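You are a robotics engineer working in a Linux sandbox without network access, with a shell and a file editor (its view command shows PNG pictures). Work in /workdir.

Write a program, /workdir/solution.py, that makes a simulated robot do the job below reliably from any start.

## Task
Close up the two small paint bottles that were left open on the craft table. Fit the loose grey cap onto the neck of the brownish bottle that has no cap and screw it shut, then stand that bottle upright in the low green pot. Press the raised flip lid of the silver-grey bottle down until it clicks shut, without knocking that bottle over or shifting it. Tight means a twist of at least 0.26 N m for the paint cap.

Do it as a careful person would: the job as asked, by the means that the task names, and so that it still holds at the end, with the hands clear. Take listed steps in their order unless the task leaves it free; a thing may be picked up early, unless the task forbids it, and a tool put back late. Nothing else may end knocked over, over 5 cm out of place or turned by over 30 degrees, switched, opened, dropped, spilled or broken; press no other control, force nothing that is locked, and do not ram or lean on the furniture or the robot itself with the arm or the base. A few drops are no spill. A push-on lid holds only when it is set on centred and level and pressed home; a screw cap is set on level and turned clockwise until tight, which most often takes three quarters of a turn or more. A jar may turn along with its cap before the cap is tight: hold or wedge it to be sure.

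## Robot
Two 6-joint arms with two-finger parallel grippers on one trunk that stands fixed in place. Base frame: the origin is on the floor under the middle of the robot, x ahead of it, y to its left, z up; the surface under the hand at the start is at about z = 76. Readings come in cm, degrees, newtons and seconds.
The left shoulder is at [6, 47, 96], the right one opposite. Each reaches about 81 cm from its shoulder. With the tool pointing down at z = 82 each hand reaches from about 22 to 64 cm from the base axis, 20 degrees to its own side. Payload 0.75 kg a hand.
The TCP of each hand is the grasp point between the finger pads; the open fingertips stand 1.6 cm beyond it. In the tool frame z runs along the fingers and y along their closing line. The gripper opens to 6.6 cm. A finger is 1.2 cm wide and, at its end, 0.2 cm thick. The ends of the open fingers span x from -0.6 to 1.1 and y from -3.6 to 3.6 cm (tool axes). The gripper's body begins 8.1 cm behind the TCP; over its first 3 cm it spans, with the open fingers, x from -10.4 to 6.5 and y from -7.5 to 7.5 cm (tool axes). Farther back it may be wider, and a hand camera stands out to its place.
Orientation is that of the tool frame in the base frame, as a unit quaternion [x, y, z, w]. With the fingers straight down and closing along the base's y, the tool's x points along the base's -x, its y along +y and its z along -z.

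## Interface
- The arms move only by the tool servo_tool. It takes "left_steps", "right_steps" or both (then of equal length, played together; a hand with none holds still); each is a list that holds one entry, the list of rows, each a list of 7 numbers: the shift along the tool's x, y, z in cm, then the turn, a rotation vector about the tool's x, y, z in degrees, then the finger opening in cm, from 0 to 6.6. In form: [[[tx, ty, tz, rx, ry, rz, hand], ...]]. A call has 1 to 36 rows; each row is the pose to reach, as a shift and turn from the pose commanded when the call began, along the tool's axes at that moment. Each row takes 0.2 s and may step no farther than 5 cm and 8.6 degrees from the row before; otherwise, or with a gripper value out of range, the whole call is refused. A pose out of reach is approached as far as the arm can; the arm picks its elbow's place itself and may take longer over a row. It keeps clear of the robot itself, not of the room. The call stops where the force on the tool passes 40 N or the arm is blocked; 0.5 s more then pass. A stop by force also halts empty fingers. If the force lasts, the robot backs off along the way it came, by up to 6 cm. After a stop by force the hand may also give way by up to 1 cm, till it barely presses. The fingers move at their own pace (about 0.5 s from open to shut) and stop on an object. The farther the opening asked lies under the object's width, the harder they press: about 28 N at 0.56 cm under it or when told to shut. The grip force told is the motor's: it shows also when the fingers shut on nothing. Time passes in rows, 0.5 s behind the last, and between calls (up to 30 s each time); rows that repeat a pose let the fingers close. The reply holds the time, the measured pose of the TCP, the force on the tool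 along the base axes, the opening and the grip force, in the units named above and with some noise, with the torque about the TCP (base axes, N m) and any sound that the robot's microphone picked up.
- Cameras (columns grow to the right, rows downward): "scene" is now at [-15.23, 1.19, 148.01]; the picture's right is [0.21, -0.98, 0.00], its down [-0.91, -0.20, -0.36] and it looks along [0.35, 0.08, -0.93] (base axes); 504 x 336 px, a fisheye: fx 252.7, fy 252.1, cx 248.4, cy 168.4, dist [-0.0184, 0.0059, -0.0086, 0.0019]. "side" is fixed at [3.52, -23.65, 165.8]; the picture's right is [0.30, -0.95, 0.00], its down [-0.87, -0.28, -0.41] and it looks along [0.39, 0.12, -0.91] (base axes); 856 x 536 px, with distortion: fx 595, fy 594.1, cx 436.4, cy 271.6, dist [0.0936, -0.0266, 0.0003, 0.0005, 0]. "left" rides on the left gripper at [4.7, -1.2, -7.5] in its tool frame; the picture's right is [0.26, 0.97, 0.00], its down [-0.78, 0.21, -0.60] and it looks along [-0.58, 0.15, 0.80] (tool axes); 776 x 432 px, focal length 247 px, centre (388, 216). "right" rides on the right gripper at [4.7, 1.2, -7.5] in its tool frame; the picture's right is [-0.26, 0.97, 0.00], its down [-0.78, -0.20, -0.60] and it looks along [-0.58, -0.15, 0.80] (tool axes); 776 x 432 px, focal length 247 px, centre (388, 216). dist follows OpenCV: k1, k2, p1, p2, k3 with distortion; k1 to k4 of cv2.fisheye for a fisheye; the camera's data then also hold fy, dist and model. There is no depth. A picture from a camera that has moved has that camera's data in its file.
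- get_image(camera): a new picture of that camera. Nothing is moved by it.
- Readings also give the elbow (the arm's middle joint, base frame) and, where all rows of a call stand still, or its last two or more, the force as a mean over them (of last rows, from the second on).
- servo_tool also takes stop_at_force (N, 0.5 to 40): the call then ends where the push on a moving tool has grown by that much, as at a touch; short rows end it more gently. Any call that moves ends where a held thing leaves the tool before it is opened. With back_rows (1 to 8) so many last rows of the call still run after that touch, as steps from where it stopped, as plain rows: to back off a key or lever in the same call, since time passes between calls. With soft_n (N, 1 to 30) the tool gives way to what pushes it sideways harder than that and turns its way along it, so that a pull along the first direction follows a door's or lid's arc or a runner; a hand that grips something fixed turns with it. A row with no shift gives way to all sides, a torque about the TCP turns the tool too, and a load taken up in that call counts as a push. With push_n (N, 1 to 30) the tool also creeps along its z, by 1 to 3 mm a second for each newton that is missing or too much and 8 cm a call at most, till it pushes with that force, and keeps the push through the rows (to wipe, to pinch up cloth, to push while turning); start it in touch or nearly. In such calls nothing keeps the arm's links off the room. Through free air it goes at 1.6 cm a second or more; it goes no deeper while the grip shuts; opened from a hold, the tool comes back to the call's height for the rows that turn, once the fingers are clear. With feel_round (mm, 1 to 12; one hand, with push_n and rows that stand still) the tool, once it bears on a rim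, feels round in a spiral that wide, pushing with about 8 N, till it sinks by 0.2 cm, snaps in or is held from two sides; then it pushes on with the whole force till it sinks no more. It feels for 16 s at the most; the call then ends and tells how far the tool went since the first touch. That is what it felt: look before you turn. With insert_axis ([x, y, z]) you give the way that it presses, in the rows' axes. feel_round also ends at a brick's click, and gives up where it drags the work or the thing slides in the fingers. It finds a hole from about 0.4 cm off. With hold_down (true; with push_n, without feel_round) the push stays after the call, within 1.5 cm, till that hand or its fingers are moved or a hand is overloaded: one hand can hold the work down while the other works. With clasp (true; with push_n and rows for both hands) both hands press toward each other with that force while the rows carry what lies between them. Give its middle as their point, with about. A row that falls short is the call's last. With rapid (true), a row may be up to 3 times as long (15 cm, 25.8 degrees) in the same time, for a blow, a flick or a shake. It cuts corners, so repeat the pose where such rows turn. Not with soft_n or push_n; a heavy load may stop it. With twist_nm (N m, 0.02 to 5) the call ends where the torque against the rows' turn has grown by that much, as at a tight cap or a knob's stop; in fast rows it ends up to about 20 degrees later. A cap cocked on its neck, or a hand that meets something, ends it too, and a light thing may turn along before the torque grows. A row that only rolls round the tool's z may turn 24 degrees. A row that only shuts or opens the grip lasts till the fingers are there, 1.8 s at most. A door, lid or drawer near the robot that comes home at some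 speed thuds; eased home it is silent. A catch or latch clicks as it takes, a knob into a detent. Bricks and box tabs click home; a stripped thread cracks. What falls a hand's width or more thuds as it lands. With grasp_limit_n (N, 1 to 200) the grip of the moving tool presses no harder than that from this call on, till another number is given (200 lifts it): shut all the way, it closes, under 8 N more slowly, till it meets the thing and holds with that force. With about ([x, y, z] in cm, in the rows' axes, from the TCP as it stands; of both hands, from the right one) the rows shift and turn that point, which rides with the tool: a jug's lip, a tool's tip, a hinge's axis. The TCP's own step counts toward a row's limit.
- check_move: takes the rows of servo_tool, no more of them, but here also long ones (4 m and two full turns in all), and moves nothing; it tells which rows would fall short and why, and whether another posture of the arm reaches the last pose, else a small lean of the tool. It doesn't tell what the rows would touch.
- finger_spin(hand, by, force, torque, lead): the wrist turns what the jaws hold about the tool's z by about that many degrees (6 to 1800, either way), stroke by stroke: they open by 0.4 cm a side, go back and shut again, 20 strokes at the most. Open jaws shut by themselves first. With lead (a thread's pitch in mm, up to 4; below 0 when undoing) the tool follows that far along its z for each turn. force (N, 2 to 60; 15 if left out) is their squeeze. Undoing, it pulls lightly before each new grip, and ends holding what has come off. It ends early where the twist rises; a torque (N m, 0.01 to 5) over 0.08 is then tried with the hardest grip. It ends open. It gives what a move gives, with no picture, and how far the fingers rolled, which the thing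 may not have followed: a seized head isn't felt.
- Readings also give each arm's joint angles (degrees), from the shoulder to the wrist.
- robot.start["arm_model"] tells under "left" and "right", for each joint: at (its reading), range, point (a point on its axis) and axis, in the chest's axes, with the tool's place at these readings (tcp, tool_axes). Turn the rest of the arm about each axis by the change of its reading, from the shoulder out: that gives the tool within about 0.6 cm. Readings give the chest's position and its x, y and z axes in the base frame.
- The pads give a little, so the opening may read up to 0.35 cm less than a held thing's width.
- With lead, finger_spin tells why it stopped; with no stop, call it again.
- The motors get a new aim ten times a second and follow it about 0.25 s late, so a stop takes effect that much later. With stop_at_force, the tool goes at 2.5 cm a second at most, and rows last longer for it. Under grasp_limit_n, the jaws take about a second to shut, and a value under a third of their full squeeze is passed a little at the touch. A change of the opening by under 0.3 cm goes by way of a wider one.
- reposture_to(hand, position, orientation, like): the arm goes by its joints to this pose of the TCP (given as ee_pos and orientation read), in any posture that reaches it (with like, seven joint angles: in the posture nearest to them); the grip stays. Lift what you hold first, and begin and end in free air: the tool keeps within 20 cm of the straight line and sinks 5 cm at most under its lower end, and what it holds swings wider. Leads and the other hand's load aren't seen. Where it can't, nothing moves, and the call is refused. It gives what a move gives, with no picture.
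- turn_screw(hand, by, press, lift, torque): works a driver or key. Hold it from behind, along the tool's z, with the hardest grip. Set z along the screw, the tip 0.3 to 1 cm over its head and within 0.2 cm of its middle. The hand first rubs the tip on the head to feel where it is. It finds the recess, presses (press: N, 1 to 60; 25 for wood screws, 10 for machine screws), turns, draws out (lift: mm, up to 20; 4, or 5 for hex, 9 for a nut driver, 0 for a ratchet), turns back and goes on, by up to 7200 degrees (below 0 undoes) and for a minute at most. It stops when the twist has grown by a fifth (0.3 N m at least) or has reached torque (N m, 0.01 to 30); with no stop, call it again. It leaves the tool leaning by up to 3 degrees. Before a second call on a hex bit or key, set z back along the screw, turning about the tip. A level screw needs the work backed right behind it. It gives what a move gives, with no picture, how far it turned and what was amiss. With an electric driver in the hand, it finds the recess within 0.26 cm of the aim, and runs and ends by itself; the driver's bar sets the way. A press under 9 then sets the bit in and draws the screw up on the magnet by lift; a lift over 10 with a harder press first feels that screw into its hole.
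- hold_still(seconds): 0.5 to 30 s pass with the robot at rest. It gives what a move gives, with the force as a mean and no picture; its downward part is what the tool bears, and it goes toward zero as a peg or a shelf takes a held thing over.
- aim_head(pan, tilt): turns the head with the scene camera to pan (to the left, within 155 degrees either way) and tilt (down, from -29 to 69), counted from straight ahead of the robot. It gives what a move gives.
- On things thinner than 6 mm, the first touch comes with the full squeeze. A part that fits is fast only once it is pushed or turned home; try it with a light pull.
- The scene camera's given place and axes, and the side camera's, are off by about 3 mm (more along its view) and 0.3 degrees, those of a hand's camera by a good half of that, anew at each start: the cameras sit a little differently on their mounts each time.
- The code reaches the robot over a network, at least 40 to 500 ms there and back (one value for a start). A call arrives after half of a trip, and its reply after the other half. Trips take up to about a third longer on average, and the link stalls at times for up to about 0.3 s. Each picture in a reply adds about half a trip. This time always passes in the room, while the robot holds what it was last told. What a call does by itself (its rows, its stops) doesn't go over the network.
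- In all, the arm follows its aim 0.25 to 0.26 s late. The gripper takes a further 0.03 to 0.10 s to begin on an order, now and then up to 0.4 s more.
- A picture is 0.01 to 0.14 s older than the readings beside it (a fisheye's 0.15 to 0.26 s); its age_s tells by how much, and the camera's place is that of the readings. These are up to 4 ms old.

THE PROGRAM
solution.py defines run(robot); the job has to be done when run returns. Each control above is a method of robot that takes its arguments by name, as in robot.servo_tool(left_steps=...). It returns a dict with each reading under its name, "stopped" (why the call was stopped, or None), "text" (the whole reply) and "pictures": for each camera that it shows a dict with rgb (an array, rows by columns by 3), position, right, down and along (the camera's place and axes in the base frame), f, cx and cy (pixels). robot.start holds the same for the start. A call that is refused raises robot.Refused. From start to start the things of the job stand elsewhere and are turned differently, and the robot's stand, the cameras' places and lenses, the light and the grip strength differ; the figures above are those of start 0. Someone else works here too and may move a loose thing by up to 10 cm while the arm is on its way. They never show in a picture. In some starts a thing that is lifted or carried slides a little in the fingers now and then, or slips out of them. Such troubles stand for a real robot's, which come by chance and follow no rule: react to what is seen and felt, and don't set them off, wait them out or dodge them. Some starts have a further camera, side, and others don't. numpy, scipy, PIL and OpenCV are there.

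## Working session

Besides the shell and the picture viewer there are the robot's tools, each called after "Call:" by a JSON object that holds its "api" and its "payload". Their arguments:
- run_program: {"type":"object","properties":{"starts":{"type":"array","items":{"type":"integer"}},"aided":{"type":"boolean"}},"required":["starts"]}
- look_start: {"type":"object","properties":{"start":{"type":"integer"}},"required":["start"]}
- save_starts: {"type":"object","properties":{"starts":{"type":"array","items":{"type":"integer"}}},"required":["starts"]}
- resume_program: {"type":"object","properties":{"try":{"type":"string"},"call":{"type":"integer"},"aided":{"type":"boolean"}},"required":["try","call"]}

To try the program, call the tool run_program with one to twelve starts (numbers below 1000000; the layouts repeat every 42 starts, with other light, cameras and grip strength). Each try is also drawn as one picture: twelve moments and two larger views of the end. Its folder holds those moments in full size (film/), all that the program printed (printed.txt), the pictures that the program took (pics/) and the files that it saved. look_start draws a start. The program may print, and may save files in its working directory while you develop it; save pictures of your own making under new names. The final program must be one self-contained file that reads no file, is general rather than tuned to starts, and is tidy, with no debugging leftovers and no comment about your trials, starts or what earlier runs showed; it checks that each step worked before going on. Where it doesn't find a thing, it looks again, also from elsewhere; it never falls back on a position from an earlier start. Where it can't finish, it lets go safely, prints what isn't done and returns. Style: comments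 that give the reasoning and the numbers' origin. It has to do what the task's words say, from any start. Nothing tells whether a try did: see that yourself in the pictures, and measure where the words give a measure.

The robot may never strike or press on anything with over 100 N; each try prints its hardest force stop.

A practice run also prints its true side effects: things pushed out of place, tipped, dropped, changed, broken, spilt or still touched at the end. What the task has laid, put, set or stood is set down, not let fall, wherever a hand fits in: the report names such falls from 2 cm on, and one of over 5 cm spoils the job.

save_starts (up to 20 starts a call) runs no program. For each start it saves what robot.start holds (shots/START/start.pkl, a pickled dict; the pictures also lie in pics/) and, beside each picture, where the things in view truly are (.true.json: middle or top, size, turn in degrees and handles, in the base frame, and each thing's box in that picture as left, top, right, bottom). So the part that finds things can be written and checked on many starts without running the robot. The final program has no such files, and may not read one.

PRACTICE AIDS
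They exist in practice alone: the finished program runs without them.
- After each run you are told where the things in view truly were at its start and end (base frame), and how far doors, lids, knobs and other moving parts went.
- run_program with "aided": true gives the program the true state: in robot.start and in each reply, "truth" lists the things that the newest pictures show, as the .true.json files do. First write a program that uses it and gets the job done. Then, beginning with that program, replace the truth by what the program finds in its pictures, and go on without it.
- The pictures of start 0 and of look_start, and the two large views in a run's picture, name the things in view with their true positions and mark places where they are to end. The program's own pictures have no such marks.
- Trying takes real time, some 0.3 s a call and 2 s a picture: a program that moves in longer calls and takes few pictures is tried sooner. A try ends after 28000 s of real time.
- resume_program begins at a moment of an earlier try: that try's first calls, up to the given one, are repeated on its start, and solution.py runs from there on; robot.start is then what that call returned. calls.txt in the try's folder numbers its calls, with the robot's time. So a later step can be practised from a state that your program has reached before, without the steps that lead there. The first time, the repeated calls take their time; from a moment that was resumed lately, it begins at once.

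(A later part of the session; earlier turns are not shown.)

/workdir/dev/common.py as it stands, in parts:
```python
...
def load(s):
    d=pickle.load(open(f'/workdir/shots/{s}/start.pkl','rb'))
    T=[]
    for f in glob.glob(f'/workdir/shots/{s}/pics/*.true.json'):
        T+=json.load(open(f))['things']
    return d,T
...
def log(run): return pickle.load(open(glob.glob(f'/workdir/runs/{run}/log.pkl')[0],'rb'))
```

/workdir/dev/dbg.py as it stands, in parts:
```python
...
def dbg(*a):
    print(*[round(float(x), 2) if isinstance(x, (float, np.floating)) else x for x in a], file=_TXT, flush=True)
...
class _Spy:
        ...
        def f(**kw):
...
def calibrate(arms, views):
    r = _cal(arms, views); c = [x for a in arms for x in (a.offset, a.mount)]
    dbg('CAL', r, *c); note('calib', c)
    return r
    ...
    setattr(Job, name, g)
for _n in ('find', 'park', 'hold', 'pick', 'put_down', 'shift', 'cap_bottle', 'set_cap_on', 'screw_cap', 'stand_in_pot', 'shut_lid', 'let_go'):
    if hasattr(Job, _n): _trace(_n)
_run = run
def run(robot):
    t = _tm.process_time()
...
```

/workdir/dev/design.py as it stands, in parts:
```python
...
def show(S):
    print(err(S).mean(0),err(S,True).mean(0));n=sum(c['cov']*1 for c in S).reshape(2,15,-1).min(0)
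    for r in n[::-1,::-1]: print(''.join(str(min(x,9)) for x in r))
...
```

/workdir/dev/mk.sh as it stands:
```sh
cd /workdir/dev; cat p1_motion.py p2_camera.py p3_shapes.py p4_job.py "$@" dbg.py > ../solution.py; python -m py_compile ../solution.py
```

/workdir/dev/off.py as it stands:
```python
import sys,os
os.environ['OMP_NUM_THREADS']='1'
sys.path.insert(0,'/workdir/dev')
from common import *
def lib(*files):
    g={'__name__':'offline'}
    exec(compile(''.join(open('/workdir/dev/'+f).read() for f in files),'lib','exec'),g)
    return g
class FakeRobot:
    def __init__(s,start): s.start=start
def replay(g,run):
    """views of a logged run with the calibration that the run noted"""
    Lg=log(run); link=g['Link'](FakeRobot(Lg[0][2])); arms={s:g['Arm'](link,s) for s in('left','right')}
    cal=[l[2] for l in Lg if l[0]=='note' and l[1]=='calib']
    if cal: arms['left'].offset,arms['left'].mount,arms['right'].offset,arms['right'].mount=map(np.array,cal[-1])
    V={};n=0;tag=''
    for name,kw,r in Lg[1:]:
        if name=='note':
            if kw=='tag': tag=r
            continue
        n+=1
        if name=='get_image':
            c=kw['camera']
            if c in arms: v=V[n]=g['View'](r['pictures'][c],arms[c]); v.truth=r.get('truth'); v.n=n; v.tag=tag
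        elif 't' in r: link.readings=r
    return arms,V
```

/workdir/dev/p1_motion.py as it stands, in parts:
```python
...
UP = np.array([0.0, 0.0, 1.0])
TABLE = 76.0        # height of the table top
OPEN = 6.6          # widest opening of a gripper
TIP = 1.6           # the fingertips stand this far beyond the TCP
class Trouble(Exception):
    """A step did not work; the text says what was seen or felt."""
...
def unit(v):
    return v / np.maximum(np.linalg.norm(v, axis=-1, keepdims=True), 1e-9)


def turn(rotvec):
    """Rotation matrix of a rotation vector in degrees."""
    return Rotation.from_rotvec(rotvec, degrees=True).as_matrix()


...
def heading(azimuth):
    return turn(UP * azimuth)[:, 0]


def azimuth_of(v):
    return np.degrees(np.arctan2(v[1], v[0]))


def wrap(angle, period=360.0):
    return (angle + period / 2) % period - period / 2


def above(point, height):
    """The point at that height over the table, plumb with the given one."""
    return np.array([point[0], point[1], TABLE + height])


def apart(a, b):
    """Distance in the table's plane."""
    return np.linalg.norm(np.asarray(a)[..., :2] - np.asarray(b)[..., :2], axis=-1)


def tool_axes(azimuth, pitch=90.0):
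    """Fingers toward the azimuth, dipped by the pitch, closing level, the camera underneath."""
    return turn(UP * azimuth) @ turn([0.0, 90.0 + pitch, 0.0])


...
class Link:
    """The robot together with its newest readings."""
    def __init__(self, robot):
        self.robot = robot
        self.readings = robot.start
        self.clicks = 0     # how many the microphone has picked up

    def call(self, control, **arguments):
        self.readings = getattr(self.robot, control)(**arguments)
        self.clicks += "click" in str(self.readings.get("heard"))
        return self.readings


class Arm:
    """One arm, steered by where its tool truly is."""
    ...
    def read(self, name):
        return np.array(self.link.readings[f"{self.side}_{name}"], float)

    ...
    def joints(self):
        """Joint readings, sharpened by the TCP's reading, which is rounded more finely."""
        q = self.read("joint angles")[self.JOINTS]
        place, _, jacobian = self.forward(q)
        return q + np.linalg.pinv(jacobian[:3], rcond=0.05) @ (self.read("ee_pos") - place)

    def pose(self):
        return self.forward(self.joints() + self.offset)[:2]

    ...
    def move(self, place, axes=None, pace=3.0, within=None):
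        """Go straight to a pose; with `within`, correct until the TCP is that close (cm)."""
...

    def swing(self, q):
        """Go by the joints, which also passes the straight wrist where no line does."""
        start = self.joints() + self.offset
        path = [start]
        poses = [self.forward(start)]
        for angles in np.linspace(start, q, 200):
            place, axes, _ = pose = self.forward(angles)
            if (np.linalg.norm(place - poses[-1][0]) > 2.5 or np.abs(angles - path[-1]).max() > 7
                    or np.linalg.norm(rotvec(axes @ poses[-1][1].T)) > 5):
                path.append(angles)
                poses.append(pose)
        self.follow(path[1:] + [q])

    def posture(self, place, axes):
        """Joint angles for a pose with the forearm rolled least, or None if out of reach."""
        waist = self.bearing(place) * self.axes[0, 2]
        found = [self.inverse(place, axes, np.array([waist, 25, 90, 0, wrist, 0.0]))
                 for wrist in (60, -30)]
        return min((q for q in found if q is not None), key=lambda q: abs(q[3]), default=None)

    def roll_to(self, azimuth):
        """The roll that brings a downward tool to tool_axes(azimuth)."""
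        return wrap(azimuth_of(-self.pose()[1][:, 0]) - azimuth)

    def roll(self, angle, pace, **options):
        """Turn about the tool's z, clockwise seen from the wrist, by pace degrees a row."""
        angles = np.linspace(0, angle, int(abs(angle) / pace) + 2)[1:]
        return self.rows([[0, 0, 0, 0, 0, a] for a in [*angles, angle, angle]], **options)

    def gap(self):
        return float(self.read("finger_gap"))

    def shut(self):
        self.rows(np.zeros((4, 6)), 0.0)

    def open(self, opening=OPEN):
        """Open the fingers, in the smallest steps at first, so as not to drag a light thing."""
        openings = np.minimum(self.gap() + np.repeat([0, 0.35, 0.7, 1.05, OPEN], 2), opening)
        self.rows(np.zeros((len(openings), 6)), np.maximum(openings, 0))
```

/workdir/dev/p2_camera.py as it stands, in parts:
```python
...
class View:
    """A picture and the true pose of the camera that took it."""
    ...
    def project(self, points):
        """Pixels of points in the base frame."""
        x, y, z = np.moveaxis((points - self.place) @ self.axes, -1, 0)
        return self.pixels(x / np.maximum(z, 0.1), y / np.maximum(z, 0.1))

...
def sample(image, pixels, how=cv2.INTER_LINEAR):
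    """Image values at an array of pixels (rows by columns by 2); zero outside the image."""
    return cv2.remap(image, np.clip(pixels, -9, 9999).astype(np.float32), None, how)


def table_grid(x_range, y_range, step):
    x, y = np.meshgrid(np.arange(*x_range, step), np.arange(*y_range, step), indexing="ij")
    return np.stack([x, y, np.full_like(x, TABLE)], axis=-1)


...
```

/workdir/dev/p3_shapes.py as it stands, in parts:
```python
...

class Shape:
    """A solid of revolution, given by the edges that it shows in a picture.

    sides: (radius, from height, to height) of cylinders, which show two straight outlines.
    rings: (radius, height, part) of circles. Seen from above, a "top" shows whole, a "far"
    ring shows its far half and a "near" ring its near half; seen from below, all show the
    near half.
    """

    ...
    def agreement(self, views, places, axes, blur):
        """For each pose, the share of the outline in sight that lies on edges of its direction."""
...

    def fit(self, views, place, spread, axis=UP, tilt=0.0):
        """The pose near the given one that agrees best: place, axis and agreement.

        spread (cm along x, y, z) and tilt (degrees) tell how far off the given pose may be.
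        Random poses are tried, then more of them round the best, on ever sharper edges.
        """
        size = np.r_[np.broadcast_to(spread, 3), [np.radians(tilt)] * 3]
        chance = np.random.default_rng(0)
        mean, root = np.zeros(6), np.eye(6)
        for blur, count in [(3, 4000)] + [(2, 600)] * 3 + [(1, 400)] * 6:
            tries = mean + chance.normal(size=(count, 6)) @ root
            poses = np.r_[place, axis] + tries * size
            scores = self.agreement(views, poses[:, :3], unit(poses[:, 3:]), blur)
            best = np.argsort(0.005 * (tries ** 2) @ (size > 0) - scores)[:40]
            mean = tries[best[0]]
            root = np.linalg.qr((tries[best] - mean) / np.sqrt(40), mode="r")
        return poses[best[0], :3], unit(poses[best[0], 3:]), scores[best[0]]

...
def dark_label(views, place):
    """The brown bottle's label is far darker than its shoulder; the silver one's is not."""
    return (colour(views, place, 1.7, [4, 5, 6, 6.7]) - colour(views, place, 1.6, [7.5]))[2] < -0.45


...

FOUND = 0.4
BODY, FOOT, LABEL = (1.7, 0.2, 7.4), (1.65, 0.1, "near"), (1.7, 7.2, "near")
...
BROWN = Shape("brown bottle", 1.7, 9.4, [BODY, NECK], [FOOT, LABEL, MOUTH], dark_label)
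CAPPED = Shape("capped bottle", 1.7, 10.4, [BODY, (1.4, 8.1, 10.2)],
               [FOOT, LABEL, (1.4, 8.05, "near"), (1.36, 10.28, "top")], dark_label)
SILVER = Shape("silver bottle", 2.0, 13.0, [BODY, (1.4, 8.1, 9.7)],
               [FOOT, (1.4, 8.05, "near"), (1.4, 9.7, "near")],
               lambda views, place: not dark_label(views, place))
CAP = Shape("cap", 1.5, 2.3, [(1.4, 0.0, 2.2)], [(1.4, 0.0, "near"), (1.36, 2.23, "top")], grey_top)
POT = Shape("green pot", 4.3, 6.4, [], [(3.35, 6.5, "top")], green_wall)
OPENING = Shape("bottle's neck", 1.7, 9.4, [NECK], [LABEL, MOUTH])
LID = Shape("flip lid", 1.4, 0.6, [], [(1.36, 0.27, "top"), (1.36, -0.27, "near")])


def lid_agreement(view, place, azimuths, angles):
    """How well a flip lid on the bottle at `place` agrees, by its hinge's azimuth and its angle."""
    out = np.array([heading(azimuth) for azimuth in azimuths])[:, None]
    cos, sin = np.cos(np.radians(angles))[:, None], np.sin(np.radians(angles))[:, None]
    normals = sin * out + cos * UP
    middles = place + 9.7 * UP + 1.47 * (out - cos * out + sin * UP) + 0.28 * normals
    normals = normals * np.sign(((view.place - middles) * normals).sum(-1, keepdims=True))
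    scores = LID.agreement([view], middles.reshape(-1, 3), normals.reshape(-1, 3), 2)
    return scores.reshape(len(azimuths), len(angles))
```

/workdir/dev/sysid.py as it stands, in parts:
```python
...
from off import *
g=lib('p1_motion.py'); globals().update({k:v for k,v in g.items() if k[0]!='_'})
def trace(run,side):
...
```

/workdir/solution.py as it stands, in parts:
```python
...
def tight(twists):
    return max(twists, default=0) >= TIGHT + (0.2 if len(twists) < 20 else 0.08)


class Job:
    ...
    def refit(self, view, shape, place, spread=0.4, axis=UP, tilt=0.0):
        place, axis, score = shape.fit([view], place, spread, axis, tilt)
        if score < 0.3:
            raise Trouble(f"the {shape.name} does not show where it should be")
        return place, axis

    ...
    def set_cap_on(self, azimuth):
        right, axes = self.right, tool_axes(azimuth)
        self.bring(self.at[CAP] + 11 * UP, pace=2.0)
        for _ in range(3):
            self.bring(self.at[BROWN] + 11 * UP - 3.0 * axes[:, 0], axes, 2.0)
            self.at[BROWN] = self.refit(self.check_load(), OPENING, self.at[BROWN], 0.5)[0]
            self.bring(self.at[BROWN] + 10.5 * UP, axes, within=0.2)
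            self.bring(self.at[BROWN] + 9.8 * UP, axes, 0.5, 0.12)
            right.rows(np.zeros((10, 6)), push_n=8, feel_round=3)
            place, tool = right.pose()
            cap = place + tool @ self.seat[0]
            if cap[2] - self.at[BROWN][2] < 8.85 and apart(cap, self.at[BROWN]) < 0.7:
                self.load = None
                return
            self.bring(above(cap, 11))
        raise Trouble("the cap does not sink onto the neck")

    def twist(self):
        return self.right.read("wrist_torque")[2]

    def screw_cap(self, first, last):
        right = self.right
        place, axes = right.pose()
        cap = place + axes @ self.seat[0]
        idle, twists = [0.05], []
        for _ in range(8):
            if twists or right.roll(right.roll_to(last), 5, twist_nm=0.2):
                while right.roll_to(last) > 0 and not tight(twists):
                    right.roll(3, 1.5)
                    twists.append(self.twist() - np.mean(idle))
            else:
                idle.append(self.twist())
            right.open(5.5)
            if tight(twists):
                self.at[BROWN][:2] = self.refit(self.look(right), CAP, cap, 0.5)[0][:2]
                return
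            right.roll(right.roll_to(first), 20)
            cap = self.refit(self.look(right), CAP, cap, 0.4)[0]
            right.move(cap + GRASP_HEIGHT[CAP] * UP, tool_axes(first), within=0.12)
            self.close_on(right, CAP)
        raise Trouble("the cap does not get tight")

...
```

```bash
cd /workdir/dev && mkdir -p old && cp p*.py old/ && python - <<'E'
s=open('p3_shapes.py').read()
a=s.index('    def fit(self'); b=s.index('FOUND = 0.4')
new='''    def fit(self, views, foot, spread, axis=UP, tilt=0.0):
        """The pose near the given one that agrees best.

        spread (cm along x, y, z) and tilt (degrees about the middle) tell how far off the given
        pose may be. Random poses are tried, then more round the best, on ever sharper edges.
        """
        size = np.r_[np.broadcast_to(spread, 3), [np.radians(tilt)] * 3]
        chance = np.random.default_rng(0)
        mean, root = np.zeros(6), np.eye(6)
        for blur, count in [(3, 4000)] + [(2, 600)] * 3 + [(1, 400)] * 6:
            tries = mean + chance.normal(size=(count, 6)) @ root
            axes = unit(axis + (tries * size)[:, 3:])
            feet = foot + (tries * size)[:, :3] + (axis - axes) * self.height / 2
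            scores = self.agreement(views, feet, axes, blur)
            # Of poses that agree equally, those nearer to the given one come first.
            best = np.argsort(0.005 * (tries ** 2) @ (size > 0) - scores)[:40]
            mean = tries[best[0]]
            root = np.linalg.qr((tries[best] - mean) / np.sqrt(40), mode="r")
        return Fit(feet[best[0]], axes[best[0]], scores[best[0]])

    def resting(self, spot, axis):
        """Where its foot is if it rests on that spot of the table, on an end or on its side."""
        middle = self.height / 2 if abs(axis[2]) > 0.7 else self.radius
        return spot + middle * UP - axis * self.height / 2

    def search(self, views, directions):
        """The best pose on the table with its axis near one of these directions, or None."""
        grid = table_grid(*IN_REACH, 0.4)
        parts = np.array_split(grid.reshape(-1, 3), grid.size // 2000 + 1)
        scores = np.array([
            np.hstack([self.agreement(views, self.resting(part, axis), axis, 3) for part in parts])
            for axis in directions]).reshape(-1, *grid.shape[:2])
        best, axes = scores.max(axis=0), np.array(directions)[scores.argmax(axis=0)]
        peaks = best == ndimage.maximum_filter(best, 9)
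        first = np.argsort(-best[peaks])[:4]
        fits = [self.fit(views, self.resting(spot, axis), 0.3, axis, 0 if upright(axis) else 4)
                for spot, axis in zip(grid[peaks][first], axes[peaks][first])]
        return best_of(fit for fit in fits if fit.score > FOUND and self.coloured(views, fit))


def best_of(fits):
    return max(filter(None, fits), key=lambda fit: fit.score, default=None)


def colour(views, fit, radius, heights):
    """Median log colour of a cylinder round the fit's axis, on the side facing each camera."""
    samples = [np.zeros((1, 3))]
    for view in views:
        toward = unit(np.cross(np.cross(fit.axis, view.place - fit.foot), fit.axis))
        ring = turn(np.outer(range(-50, 51, 20), fit.axis)) @ toward * radius
        pixels = view.project(fit.foot + ring + np.outer(heights, fit.axis)[:, None])
        samples.append(sample(view.rgb, pixels)[sample(view.free, pixels) > 0])
    return np.log(np.median(np.vstack(samples), axis=0) + 5)


def dark_label(views, fit):
    """The brown bottle's label is far darker than its shoulder; the silver one's is not."""
    return (colour(views, fit, 1.7, [4, 5, 6, 6.7]) - colour(views, fit, 1.6, [7.5]))[2] < -0.45


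def grey_top(views, fit):
    red, _, blue = colour(views, fit, 0.7, [2.2])
    return red - blue < 0.45


def green_wall(views, fit):
    red, green, _ = colour(views, fit, 3.9, [4.5, 5.5])
    return green - red > -0.1


IN_REACH = (24, 64), (-60, 22)
'''
s=s[:a]+new+s[b:]
s=s.replace('class Shape:','''Fit = namedtuple("Fit", "foot axis score")


def upright(axis):
    return axis[2] > 0.7


class Shape:''')
s=s.replace("lambda views, place: not dark_label(views, place))","lambda views, fit: not dark_label(views, fit))")
s=s.replace('''LID = Shape(''','''COLLAR = Shape("silver bottle", 1.7, 9.7, [(1.4, 8.1, 9.7)],
               [FOOT, (1.4, 8.05, "near"), (1.4, 9.7, "near")])
LID = Shape(''')
open('p3_shapes.py','w').write(s)
s=open('p1_motion.py').read()
s="from collections import namedtuple\n"+s
s=s.replace('''        self.readings = getattr(self.robot, control)(**arguments)
        self.clicks += "click" in str(self.readings.get("heard"))
        return self.readings
''','''        try:
            reply = getattr(self.robot, control)(**arguments)
        except self.robot.Refused as refusal:
            raise Trouble(str(refusal)) from refusal
        self.readings.update(reply)
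        self.clicks += "click" in str(reply.get("heard"))
        return reply
''').replace("self.readings = robot.start","self.readings = dict(robot.start)")
open('p1_motion.py','w').write(s)
E
cd /workdir; cat > /tmp/col.py <<'E'
import sys
sys.path.insert(0,'/workdir/dev')
from off import *
g=lib('p1_motion.py','p2_camera.py','p3_shapes.py');globals().update({k:v for k,v in g.items() if k[0]!='_'})
rows=[]
for run in sorted(glob.glob('runs/01[3589]_*')+glob.glob('runs/022*')):
    run=os.path.basename(run);arms,V=replay(g,run);views=list(V.values())[:20]
    F=[l[2] for l in log(run) if l[0]=='note' and l[1]=='fit' and l[2][1]>1][:12]
    B={n:max([f[6] for f in F if f[0]==n],key=lambda f:f[2]) for n in ('brown bottle','cap','green pot')}
    B['s']=max([f[6] for f in F if f[0]=='silver bottle' and apart(f[6][0],B['brown bottle'][0])>2],key=lambda f:f[2])
    b,c,p,s=[Fit(*f) for f in B.values()]
    lab=lambda f:(colour(views,f,1.7,[4,5,6,6.7])-colour(views,f,1.6,[7.5]))[2]
    t=colour(views,c,.7,[2.2]);sd=colour(views,c,1.4,[.5,1,1.5]);w=colour(views,p,3.9,[4.5,5.5]);wood=colour(views,Fit(np.array([36,-8,76.]),UP,0),2,[0])
    rows.append([b.score,c.score,p.score,s.score,lab(b),lab(s),t[0]-t[2],sd[0]-sd[2],wood[0]-wood[2],w[1]-w[0],wood[1]-wood[0],(t-sd).mean()])
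rows=np.array(rows);print('b c p s lab_b lab_s top_rb side_rb wood_rb wall_gr wood_gr top-side');print(rows.min(0));print(np.median(rows,0));print(rows.max(0))
L=log('022_start21');print([k for k in L[-3][2]] if L[-3][0]!='note' else '',[list(l[2]) for l in L if l[0]=='get_image'][0])
E
python /tmp/col.py
```

```text
b c p s lab_b lab_s top_rb side_rb wood_rb wall_gr wood_gr top-side
[ 0.51  0.58  0.63  0.6  -1.   -0.32  0.    0.27  0.37 -0.03 -0.23  0.86]
[ 0.59  0.65  0.71  0.63 -0.86 -0.28  0.1   0.4   0.53  0.02 -0.19  1.03]
[ 0.63  0.68  0.78  0.69 -0.7  -0.16  0.18  0.5   0.63  0.06 -0.13  1.14]
 ['stopped', 'text', 'taken', 'truth', 'pictures']
```

```bash
cd /workdir/dev && cat > p4_job.py <<'E'


# ---------------------------------------------------------------- looking and handling

# Poses of the TCP: x, y, height over the table, azimuth, pitch. Those of the survey cover the
# table in reach and turn every joint by a different amount, so that its error stands out.
SURVEY = {
    "right": [(32, -42, 20, 40, 50), (36, -38, 20, 40, 50), (40, -48, 20, 30, 110),
              (38, -34, 24, 70, 110), (40, -34, 24, 20, 110), (50, -40, 24, -30, 110),
              (50, -22, 20, -90, 110), (34, -30, 20, -30, 60), (28, -20, 20, -10, 50),
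              (36, 0, 20, -20, 60), (30, 2, 20, 50, 60), (36, -8, 24, 20, 100),
              (34, -28, 24, 20, 90)],
    "left": [(30, 20, 20, -90, 60), (48, 20, 20, -90, 50), (32, 6, 20, -90, 100),
             (30, -6, 20, -30, 70), (28, -4, 20, 10, 40), (36, 6, 24, -20, 100),
             (44, 10, 29, 70, 110)]}
PARK = {"right": (32, -38, 22, 10, 85), "left": (30, 26, 24, -40, 70)}
CLEAR = 17.0        # with the TCP this high, the fingertips pass 2 cm over the raised lid
# The left hand holds a bottle high on its body, nearly level, to leave room above it.
HOLD_HEIGHT, HOLD_PITCH = 6.0, 10.0
# Height of the TCP over a thing's foot; on a cap the fingertips stay just over its lower edge.
GRASP_HEIGHT = {BROWN: 6.5, CAP: 2.0, CAPPED: 10.1}
BODY_GAP, CAP_GAP = 3.2, 2.7    # what the fingers read on a bottle's body and on a cap

# A gripper as balls (x, y, z, radius in tool axes): fingers and their rail, camera, motor, wrist.
HAND = np.array(
    [(0, side * y, z, radius) for side in (-1, 1) for y, z, radius in
     [(3.6, 1, 0.7), (4.1, -1, 1.2), (4.8, -3.2, 1.9), (5.2, -5.8, 2.3),
      (5.6, -10, 2.2), (2, -10, 2.2)]]
    + [(4.5, 0, -9, 2.3), (-8.5, 0, -12, 2.9), (-4.5, 0, -12, 2.5)]
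    + [(0, 0, z, 4) for z in (-14, -20, -26)])


def hand_balls(places, axes):
    """The balls of a hand at all these places of its TCP."""
    return np.vstack([np.c_[place + HAND[:, :3] @ axes.T, HAND[:, 3]] for place in places])


def gap_between(balls, others):
    distances = np.linalg.norm(balls[:, None, :3] - others[:, :3], axis=-1)
    return (distances - balls[:, None, 3] - others[:, 3]).min()


def hover(place, axes):
    """From where a steep hand comes down to a place: along its fingers, for up to 8 cm."""
    rise = max(TABLE + CLEAR - place[2], 0)
    return place + rise * UP + max(rise / axes[2, 2], -8) * axes[:, 2] * [1, 1, 0]


def way_down(place, axes):
    return np.linspace(hover(place, axes), place, 4)


class Places(dict):
    """Where the foot of each thing was seen last."""

    def __missing__(self, thing):
        raise Trouble(f"the {thing.name} is not to be found")


class Worker:
    """Both arms and what they know of the table. The right hand carries, the left one holds."""

    def __init__(self, robot):
        self.link = Link(robot)
        self.left, self.right = Arm(self.link, "left"), Arm(self.link, "right")
        self.calibrated = False
        self.surveys = 0
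        self.at = Places()
        self.fallen = {}        # the axis of each thing that does not stand upright
        self.load = None        # the thing in the right hand,
        self.seat = None        # its foot and axis in the tool's frame,
        self.grasp_axes = None  # and the tool's axes when it was picked up

    # ------------------------------------------------------------ looking

    def look(self, arm):
        return View(self.link.call("get_image", camera=arm.side)["pictures"][arm.side], arm)

    def survey(self):
        """Pictures of the table by both hands, from other places than the time before."""
        shift = (0, 2, -2)[self.surveys % 3]
        self.surveys += 1
        views = []
        self.park(self.left)
        for arm in (self.right, self.left):
            for x, y, height, azimuth, pitch in SURVEY[arm.side]:
                arm.move(above((x - abs(shift), y), height + abs(shift)),
                         tool_axes(azimuth + 5 * shift, pitch))
                views.append(self.look(arm))
            self.park(arm)
        if not self.calibrated and min(calibrate([self.left, self.right], views)) < 200:
            raise Trouble("too few marks on the table show to calibrate the arms")
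        self.calibrated = True
        return views

    @staticmethod
    def refit(view, shape, foot, spread=0.4, axis=UP, tilt=0.0):
        """The pose of a thing that is expected there; it must show, or it has been moved."""
        fit = shape.fit([view], foot, spread, axis, tilt)
        if fit.score < STILL_THERE:
            raise Trouble(f"the {shape.name} does not show where it should be")
        return fit

    def note(self, thing, foot, axis):
        self.at[thing], self.fallen[thing] = foot, axis
        if upright(axis):
            del self.fallen[thing]

    def sight(self, arm, thing, shape=None):
        """Measure a thing's place anew. Each arm does so itself, as the two differ by 2 to 5 mm."""
        view = self.look(arm)
        fit = self.refit(view, shape or thing, self.at[thing], 0.4,
                         self.fallen.get(thing, UP), 3.0 * (thing in self.fallen))
        self.note(thing, fit.foot, fit.axis)
        return view, fit.foot

    # ------------------------------------------------------------ room to move

    def room(self, balls, but):
        """How far these balls stay from all things but one, each taken as a cylinder."""
        gaps = [np.hypot(np.maximum(apart(balls, foot) - thing.radius, 0),
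                         np.maximum(balls[:, 2] - foot[2] - thing.height, 0)) - balls[:, 3]
                for thing, foot in self.at.items() if thing is not but]
        return np.min(gaps, initial=np.inf)

    def room_at(self, thing, places, axes):
        """The right hand's room as it comes down to these places; -inf if out of its reach."""
        way = np.vstack([way_down(place, axes) for place in places])
        # 1.5 cm of reach stay in hand, and the wrist stays off its stops and its straight pose.
        for place in way + 1.5 * heading(self.right.bearing(places[0])):
            q = self.right.posture(place, axes)
            if q is None or abs(q[3]) > 70 or q[4] < 15 or abs(q[5]) > 140:
                return -np.inf
        balls, (left, left_axes) = hand_balls(way, axes), self.left.pose()
        return min(self.room(balls, thing), gap_between(balls, hand_balls([left], left_axes)) + 1.5)

    def roomy_axes(self, thing, places, choices):
        """The first choice of axes that leaves 1.5 cm of room, else the one that leaves most."""
        rooms = []
        for axes in choices:
            rooms.append(self.room_at(thing, places, axes))
            if rooms[-1] >= 1.5:
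                break
        if max(rooms) < 0:
            raise Trouble(f"the right hand cannot get at the {thing.name}")
        return choices[np.argmax(rooms)]

    def fan(self, place, pitches):
        """Choices of axes for the right hand at a place, those in line with the arm first."""
        return [tool_axes(self.right.bearing(place) + aside, pitch)
                for pitch in pitches for aside in (0, -20, 20, -40, 40, -65, 65, -90)]

    def hurdle(self, thing, start, goal):
        """Height of the tallest thing in the way of one that is carried from start to goal."""
        way = np.linspace(start, goal, 25)
        return max((other.height for other, foot in self.at.items() if other is not thing
                    and apart(way, foot).min() < thing.radius + other.radius + 0.8), default=0)

    def free_spot(self, thing, wish, hand):
        """A spot near the wish with room for the thing and for the balls hand(spot)."""
        def cost(spot):
            balls = np.vstack([hand(spot)] + [np.r_[spot + height * UP, 4.5] for height in (2, 12)])
            return (0.06 * apart(spot, wish) + 0.15 * self.hurdle(thing, self.at[thing], spot)
                    - min(self.room(balls, thing), 4))
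        return min((above((wish[0] + x, wish[1] + y), 0.2)
                    for x in (-2, 0, 3) for y in range(-8, 13, 2)), key=cost)

    # ------------------------------------------------------------ empty hands

    def withdraw(self, arm):
        """Draw an open hand back along its fingers and up, clear of the things."""
        place, axes = arm.pose()
        if axes[2, 2] > -0.45:
            azimuth = azimuth_of(axes[:, 2])
            arm.move(place - 5 * axes[:, 2], pace=1.5)
            place = place - 9 * heading(azimuth)
            arm.move(above(place, 10.5))
            arm.swing(above(place, 19), tool_axes(azimuth, 55))
        elif place[2] < TABLE + CLEAR - 1:
            arm.move(hover(place, axes), pace=1.5)

    def park(self, arm):
        if arm.opening != OPEN:
            arm.open()
        self.withdraw(arm)
        x, y, height, azimuth, pitch = PARK[arm.side]
        arm.move(above((x, y), height), tool_axes(azimuth, pitch))

    @staticmethod
    def close_on(arm, thing, gap):
        arm.shut()
        if abs(arm.gap() - gap) > 0.45:
            raise Trouble(f"the fingers shut to {arm.gap():.1f} cm, not on the {thing.name}")

    def holding_balls(self, foot):
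        """The left hand on its way to hold a bottle that stands there."""
        axes = tool_axes(self.left.bearing(foot), HOLD_PITCH)
        return hand_balls(foot + HOLD_HEIGHT * UP - np.outer([0, 3, 6, 9], axes[:, 2]), axes)

    def hold(self, thing):
        """Grip a bottle from the side with the left hand; returns the sightings on the way."""
        if self.room(self.holding_balls(self.at[thing]), thing) < 0:
            raise Trouble(f"the left hand cannot get at the {thing.name}")
        left = self.left
        azimuth = left.bearing(self.at[thing])
        axes = tool_axes(azimuth, HOLD_PITCH)
        start = self.at[thing] - 9 * heading(azimuth)
        left.move(above(start, 19), tool_axes(azimuth, 55))
        sightings = [self.sight(left, thing)]
        left.swing(above(start, 10.5), axes)
        for back, within in ((4.0, 0.4), (0.2, 0.15)):
            sightings.append(self.sight(left, thing))
            left.move(self.at[thing] + HOLD_HEIGHT * UP - back * axes[:, 2], axes, 1.2, within)
        self.close_on(left, thing, BODY_GAP)
        return sightings

    # ------------------------------------------------------------ carrying

    def grasp_point(self, thing, axes):
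        """Where the TCP goes. What has fallen is taken at its middle with the very fingertips."""
        if thing in self.fallen:
            return self.at[thing] + self.fallen[thing] * thing.height / 2 - 1.0 * axes[:, 2]
        return self.at[thing] + GRASP_HEIGHT[thing] * UP

    def pick(self, thing, axes):
        """Grip a thing with the right hand, looking twice on the way down."""
        right = self.right
        right.move(hover(self.grasp_point(thing, axes), axes), axes)
        for back, within in ((4.0, 0.4), (0.0, 0.15)):
            self.sight(right, thing)
            right.move(self.grasp_point(thing, axes) - back * axes[:, 2], axes, 1.5, within)
        place, tool = right.pose()
        by_cap = thing is CAP or (thing is CAPPED and thing not in self.fallen)
        self.close_on(right, thing, CAP_GAP if by_cap else BODY_GAP)
        self.load, self.grasp_axes = thing, axes
        self.seat = (self.at[thing] - place) @ tool, self.fallen.get(thing, UP) @ tool

    def load_pose(self):
        place, axes = self.right.pose()
        return place + axes @ self.seat[0], axes @ self.seat[1]

    def loaded(self):
        return self.load is not None and self.right.gap() > 1.5

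    def check_load(self):
        """Look how the load sits, as it may slide down in the fingers; returns the picture."""
        if not self.loaded():
            raise Trouble(f"the {self.load.name} has slipped out")
        view = self.look(self.right)
        foot, axis = self.load_pose()
        fit = self.refit(view, self.load, foot, [0.3, 0.3, 0.6], axis, 3.0)
        place, axes = self.right.pose()
        self.seat = (fit.foot - place) @ axes, fit.axis @ axes
        return view

    def bring(self, foot, axes=None, pace=1.5, within=None):
        """Move the load's foot there. A lean beyond the 2 degrees of a fit's noise is taken out."""
        axes = self.right.pose()[1] if axes is None else axes
        lean = np.degrees(np.cross(axes @ self.seat[1], UP))
        if upright(axes @ self.seat[1]) and np.linalg.norm(lean) > 3:
            axes = turn(lean) @ axes
        self.right.move(foot - axes @ self.seat[0], axes, pace, within)

    def carry(self, goal, axes):
        """Take the load over the goal, as low as is safe; returns a picture taken there."""
        start = self.load_pose()[0] * [1, 1, 0] + goal * UP
        way = np.linspace(start, goal, 25) - axes @ self.seat[0]
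        # 1.8 cm: a slide in the fingers of about 1 cm, and the arm's sag.
        lift = (self.hurdle(self.load, start, goal) + 1.8) * UP
        while self.room(hand_balls(way + lift, axes), self.load) < 0.5:
            lift += UP
        self.bring(start + lift, within=0.3)
        self.check_load()
        self.bring(goal + lift, axes)
        return self.check_load()

    def put_down(self, foot, axes=None, look=True):
        """Set the load down, 2.5 mm deeper than needed so that it bears, and draw back."""
        if look:
            self.bring(foot + 1.4 * UP, axes)
            self.check_load()
        self.bring(foot + 0.5 * UP, axes, 1.0, 0.2)
        self.bring(foot - 0.25 * UP, axes, 0.25)
        self.note(self.load, foot, self.load_pose()[1])
        self.load = None
        self.right.open()
        self.withdraw(self.right)

    def shift(self, thing, spot):
        """Move a standing thing to a spot. A leaning hand reaches farther than a plumb one."""
        ends = np.array([self.at[thing], spot]) + GRASP_HEIGHT[thing] * UP
        axes = self.roomy_axes(thing, ends[:1], self.fan(ends[0], (70, 60, 80, 50, 40)))
        self.pick(thing, axes)
        self.carry(spot, axes)
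        self.put_down(spot, axes, look=False)
        self.sight(self.right, thing)

    def turn_up(self, thing):
        """Bring a fallen thing one regrasp nearer to standing.

        From a pitch of 130 to one of 40 degrees the hand tips it by a quarter turn, which it can
        do only leaning sideways. A thing that lies otherwise is first laid crosswise to the arm.
        """
        right, axis = self.right, self.fallen[thing]
        middle = self.at[thing] + axis * thing.height / 2
        along, bearing = azimuth_of(axis), right.bearing(middle)
        if upright(-axis):
            plans = [(bearing + aside, 40, 130) for aside in (-75, 75, -50, 50, -100, 100)]
        else:
            plans = [(along, 130, 40), (along + 180, 40, 130)]
            plans += [(along + half, pitch, pitch) for pitch in (90, 70, 110, 50) for half in (0, 180)]
        rooms = [min(self.room_at(thing, [middle], tool_axes(*plan[:2])), 1.0) for plan in plans]
        azimuth, pitch, last_pitch = plans[np.argmax(rooms)]
        self.pick(thing, self.roomy_axes(thing, [middle], [tool_axes(azimuth, pitch)]))
        axes = tool_axes(right.bearing(above(SPARE_SPOT, 0))
                         + np.copysign(90, wrap(azimuth - bearing)), last_pitch)
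        spot = self.free_spot(thing, SPARE_SPOT, lambda spot: hand_balls([spot + 2 * UP], axes))
        foot = thing.resting(spot, axes @ self.seat[1])
        right.move(hover(*right.pose()) + 3 * UP, pace=1.5)
        right.move(hover(foot - axes @ self.seat[0], axes) + 3 * UP, axes, 1.5)
        self.check_load()
        self.put_down(foot, axes)
        self.sight(right, thing)
        self.park(right)

    def put_back(self):
        if self.loaded():
            foot, now = self.at[self.load], self.load_pose()[0]
            lift = self.hurdle(self.load, now, foot) + 2.0
            for place in (now, foot):
                self.bring(above(place, lift), self.grasp_axes)
            self.put_down(foot, self.grasp_axes, look=False)

    def let_go(self):
        """Put the load back where it came from and park both hands, as far as that goes."""
        for action in (self.put_back, lambda: self.park(self.right), lambda: self.park(self.left)):
            try:
                action()
            except Trouble as trouble:
                print(f"While letting go: {trouble}")
        self.load = None


# ---------------------------------------------------------------- the job

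WORK_SPOT = (35, -9)    # here the right hand reaches from straight above, the left from the side
SPARE_SPOT = (38, -22)  # well within the right hand's reach, and off the left hand's way
ON_NECK = 8.05          # height of a tight cap's lower edge; a loose one sits 0.35 cm higher
POT_FLOOR = 0.4
TIGHT = 0.26            # N m, from the task
ATTEMPTS = 5


def is_tight(twists):
    """Whether the twists felt, one for each 3 degrees, show the cap to be tight.

    They scatter by about 0.06 N m, so 0.2 more than needed is aimed at. A weak grip lets the
    bottle turn along before that; after 60 degrees of this, 0.08 more will do.
    """
    return max(twists, default=0) >= TIGHT + (0.2 if len(twists) < 20 else 0.08)


class Job(Worker):
    def __init__(self, robot):
        super().__init__(robot)
        self.surveyed = False   # whether self.at can be trusted
        self.bottles = [BROWN]  # what the brown bottle may look like by now
        self.turned = 0.0       # how far the cap has run on its thread

    def attempt(self, step):
        """Do a step; after trouble let go, look at the whole table again and start it anew."""
        for _ in range(ATTEMPTS):
            try:
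                if not self.surveyed:
                    self.find_things()
                step()
                return True
            except Trouble as trouble:
                print(f"Trouble: {trouble}")
                self.surveyed = False
                self.let_go()
        return False

    # ------------------------------------------------------------ finding

    def find_things(self):
        """Survey the table, and once more from elsewhere if a thing does not show."""
        for _ in range(2):
            views = self.survey()
            found = [self.find(views, [POT]), self.find(views, [SILVER]),
                     self.find(views, self.bottles, may_lie=True)]
            if found[-1] is CAPPED:
                self.forget(CAP)
            else:
                found.append(self.find(views, [CAP], may_lie=True))
            if all(found):
                break
        self.surveyed = True

    def find(self, views, shapes, may_lie=False):
        """Note and return that one of a thing's shapes which shows best, or None."""
        best, kind = None, None
        for directions in [[UP], [heading(a) for a in range(0, 360, 12)]][:1 + may_lie]:
            for shape in shapes:
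                fit = shape.search(views, directions)
                if fit and best_of([best, fit]) is fit:
                    best, kind = fit, shape
            if best and best.score > SURE:
                break
        if best:
            self.forget(*shapes)
            self.note(kind, *(cap_pose(views, best) if kind is CAP else best[:2]))
        return kind

    def forget(self, *things):
        for thing in things:
            self.at.pop(thing, None)
            self.fallen.pop(thing, None)

    def stand_up_fallen(self):
        for thing in list(self.fallen):
            for _ in range(3):
                if thing in self.fallen:
                    self.turn_up(thing)
        if self.fallen:
            raise Trouble("what has fallen does not get upright")

    # ------------------------------------------------------------ the screw cap

    def cap_bottle(self):
        self.stand_up_fallen()
        bottle = CAPPED if CAPPED in self.at else BROWN
        spot = self.free_spot(bottle, WORK_SPOT, self.holding_balls)
        if apart(self.at[bottle], spot) > 2.0:
            self.shift(bottle, spot)
        if bottle is BROWN:
            self.fetch_cap_near()
        self.park(self.right)
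        self.hold(bottle)
        # Within 50 degrees of this azimuth the right hand's camera and motor clear the left hand.
        facing = self.left.bearing(self.at[bottle])
        if bottle is BROWN:
            top = self.at[CAP] + GRASP_HEIGHT[CAP] * UP
            self.pick(CAP, self.roomy_axes(CAP, [top], self.fan(top, [90])))
            self.set_cap_on(tool_axes(facing + 40))
            cap = self.load_pose()[0]
        else:
            self.pick(CAPPED, tool_axes(facing + 40))
            cap = self.at[CAPPED] + ON_NECK * UP
        self.load = None
        cap = self.screw_cap(cap, facing + 50, facing - 48)
        self.bottles = [CAPPED]
        self.forget(BROWN, CAP)
        self.at[CAPPED] = cap - ON_NECK * UP
        self.park(self.right)
        self.park(self.left)

    def fetch_cap_near(self):
        """The cap has to be gripped from straight above; move it to where that can be done."""
        top = self.at[CAP] + GRASP_HEIGHT[CAP] * UP
        if not any(self.room_at(CAP, [top], axes) > 0.5 for axes in self.fan(top, [90])):
            self.shift(CAP, self.free_spot(
                CAP, SPARE_SPOT, lambda spot: hand_balls([spot + 2 * UP], self.fan(spot, [70])[0])))

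    def set_cap_on(self, axes):
        """Set the cap in the right hand on the neck; it is on when it has sunk 0.55 cm or more."""
        self.bring(self.at[CAP] + 1.8 * UP, within=0.4)
        beside = self.at[BROWN] + 6.0 * unit((self.at[CAP] - self.at[BROWN]) * [1, 1, 0])
        self.bring(self.at[CAP] + 11.4 * UP, pace=2.0)
        self.bottles, self.turned = [BROWN, CAPPED], 0.0
        for _ in range(3):
            # From 3 cm aside one picture shows both the cap and the neck, so errors cancel.
            self.bring(self.at[BROWN] + 11.4 * UP - 3.0 * axes[:, 0], axes, 2.0)
            self.at[BROWN] = self.refit(self.check_load(), OPENING, self.at[BROWN], 0.5).foot
            mouth = self.at[BROWN] + BROWN.height * UP
            self.bring(mouth + 1.1 * UP, axes, within=0.2)
            self.bring(mouth + 0.4 * UP, axes, 0.5, 0.12)
            self.right.rows(np.zeros((10, 6)), push_n=8, feel_round=3)
            cap = self.load_pose()[0]
            if mouth[2] - cap[2] > 0.55 and apart(cap, mouth) < 0.7:
                return
            self.bring(above(cap, 11.4))
        raise Trouble("the cap does not sink onto the neck")

    def screw_cap(self, cap, first, last):
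        """Turn the gripped cap in strokes between two azimuths until tight; returns its foot."""
        right = self.right
        idle = [0.05]   # the wrist's friction, felt again after each stroke that runs freely
        twists = []
        for _ in range(9):
            stroke = right.roll_to(last)
            if twists or right.roll(stroke, 5, twist_nm=0.2):
                while right.roll_to(last) > 0 and not is_tight(twists) and len(twists) < 60:
                    right.roll(3, 1.5)
                    twists.append(right.twist() - np.mean(idle))
            else:
                idle.append(right.twist())
                self.turned += stroke
            right.open(5.5)
            if is_tight(twists):
                return self.refit(self.look(right), CAP, cap, 0.5).foot
            right.roll(right.roll_to(first), 20)
            cap = self.refit(self.look(right), CAP, cap, 0.5).foot
            right.move(cap + GRASP_HEIGHT[CAP] * UP, tool_axes(first), within=0.12)
            self.close_on(right, CAP, CAP_GAP)
        raise Trouble("the cap does not get tight")

    # ------------------------------------------------------------ the pot

    def stand_in_pot(self):
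        """Carry the bottle by its tight cap, since the fingers do not fit into the pot with it."""
        self.stand_up_fallen()
        ends = np.array([self.at[CAPPED], self.at[POT] + 2 * UP]) + GRASP_HEIGHT[CAPPED] * UP
        axes = self.roomy_axes(CAPPED, ends, self.fan(ends[1], (90, 75, 60)))
        if apart(*ends) > 2.0:
            self.pick(CAPPED, axes)
            self.at[POT] = self.refit(self.carry(self.at[POT], axes), POT, self.at[POT]).foot
            self.bring(self.at[POT] + (POT.height + 1.3) * UP, axes, within=0.25)
            self.put_down(self.at[POT] + POT_FLOOR * UP, axes)
        else:
            self.right.move(hover(ends[0], axes), axes)
        view, pot = self.sight(self.right, POT)
        bottle = self.refit(view, CAPPED, self.at[CAPPED], 0.5, UP, 4.0)
        if apart(bottle.foot, pot) > 2.0 or bottle.axis[2] < np.cos(np.radians(8)):
            raise Trouble("the bottle does not stand upright in the pot")
        self.park(self.right)

    # ------------------------------------------------------------ the flip lid

    def shut_lid(self):
        """While the left hand holds the bottle, shut fingers sweep the lid over and press it."""
        right = self.right
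        sightings = self.hold(SILVER)
        top = self.at[SILVER] + ON_NECK * UP
        onlooker = tool_axes(right.bearing(top), 45)
        right.move(top - 12 * onlooker[:, 2], onlooker)
        sightings.append(self.sight(right, SILVER, COLLAR))
        foot, hinge = self.at[SILVER], heading(lid_pose(sightings)[0])
        # The fingertips go down behind the hinge, across 1.3 cm over the shut lid's height, and
        # on to its front half, where a push has most leverage on the catch.
        way = [foot + behind * hinge + height * UP
               for behind, height in [(3.4, 15.5), (3.4, 11.6), (0.0, 11.6), (-0.7, 11.0)]]
        axes = self.roomy_axes(SILVER, np.array(way[1::2]) + 1.2 * UP, self.fan(top, (55, 45, 35)))
        tip = axes @ [0.5, 0.0, TIP]
        right.shut()
        clicks = self.link.clicks
        for point, pace in zip(way, (2.0, 1.0, 0.4, 0.3)):
            right.move(point - tip, axes, pace, 0.25)
        for depth in np.arange(0.4, 1.7, 0.2):
            if self.link.clicks == clicks:
                right.move(way[-1] - depth * UP - tip, axes, 0.2)
        right.move(way[-1] + 3 * UP - tip, axes, 1.0)
        right.move(top - 12 * axes[:, 2], axes)
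        right.open()
        if self.link.clicks == clicks:
            raise Trouble("the flip lid has not clicked")
        view = self.look(right)
        self.refit(view, CAP, foot + ON_NECK * UP)      # shut, it looks like the other cap
        if lid_pose([(view, foot)])[1] > 15:
            raise Trouble("the flip lid has sprung open again")
        self.park(right)
        self.park(self.left)


def run(robot):
    job = Job(robot)
    capped = job.attempt(job.cap_bottle)
    done = {"screwing the cap on the brown bottle": capped,
            "standing that bottle in the green pot": capped and job.attempt(job.stand_in_pot),
            "shutting the silver bottle's flip lid": job.attempt(job.shut_lid)}
    for step in done:
        print("Done:" if done[step] else "NOT done:", step)
E
python - <<'E'
s=open('p3_shapes.py').read()
a=s.index('def lid_agreement')
s=s[:a]+'''def lid_pose(sightings):
    """Azimuth of the flip lid's hinge and the lid's angle, from (view, bottle's foot) pairs."""
    azimuths, angles = (a.ravel() for a in np.meshgrid(range(0, 360, 6), range(0, 151, 6)))
    out = turn(np.outer(azimuths, UP))[..., 0]
    cos, sin = np.cos(np.radians(angles))[:, None], np.sin(np.radians(angles))[:, None]
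    normals = sin * out + cos * UP
    # The hinge lies 9.7 cm high and 1.47 cm off the axis; the lid is 0.56 cm thick.
    middles = 9.7 * UP + 1.47 * (out - cos * out + sin * UP) + 0.28 * normals
    scores = 0
    for view, foot in sightings:
        facing = np.sign(((view.place - foot - middles) * normals).sum(-1, keepdims=True))
        scores += LID.agreement([view], foot + middles, facing * normals, 2)
    return azimuths[scores.argmax()], angles[scores.argmax()]


def cap_pose(views, fit):
    return fit[:2]
'''
s=s.replace("FOUND = 0.4","SURE, FOUND, STILL_THERE = 0.5, 0.4, 0.3").replace("[2] < -0.45","[2] < -0.5").replace(", grey_top)",", lambda views, fit: True)")
open('p3_shapes.py','w').write(s)
s=open('p1_motion.py').read()
s=s.replace('''    def swing(self, q):
        """Go by the joints, which also passes the straight wrist where no line does."""
        start = self.joints() + self.offset
''','''    def swing(self, place, axes):
        """Go to a pose by the joints, which passes the straight wrist where no line does."""
        start, q = self.joints() + self.offset, self.posture(place, axes)
        if q is None:
            raise Trouble(f"the {self.side} arm does not reach {np.round(place)}")
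''')
s=s.replace('''    def gap(self):''','''    def twist(self):
        """The torque against a clockwise turn of a downward tool."""
        return self.read("wrist_torque")[2]

    def gap(self):''')
open('p1_motion.py','w').write(s)
s=open('dbg.py').read()
s=s.replace("('find', 'park',","('find_things', 'turn_up', 'carry', 'park',")
s=s.replace("_run = run\n","""_lp = lid_pose
def lid_pose(s):
    r = _lp(s); dbg('LID', *r); return r
_print = print
def print(*a, **k):
    if not k and not str(a[0]).startswith('Done'): dbg('SAY', *a)
    _print(*a, **k)
_run = run
""")
open('dbg.py','w').write(s)
E
sh mk.sh
```

```text
(no output)
```

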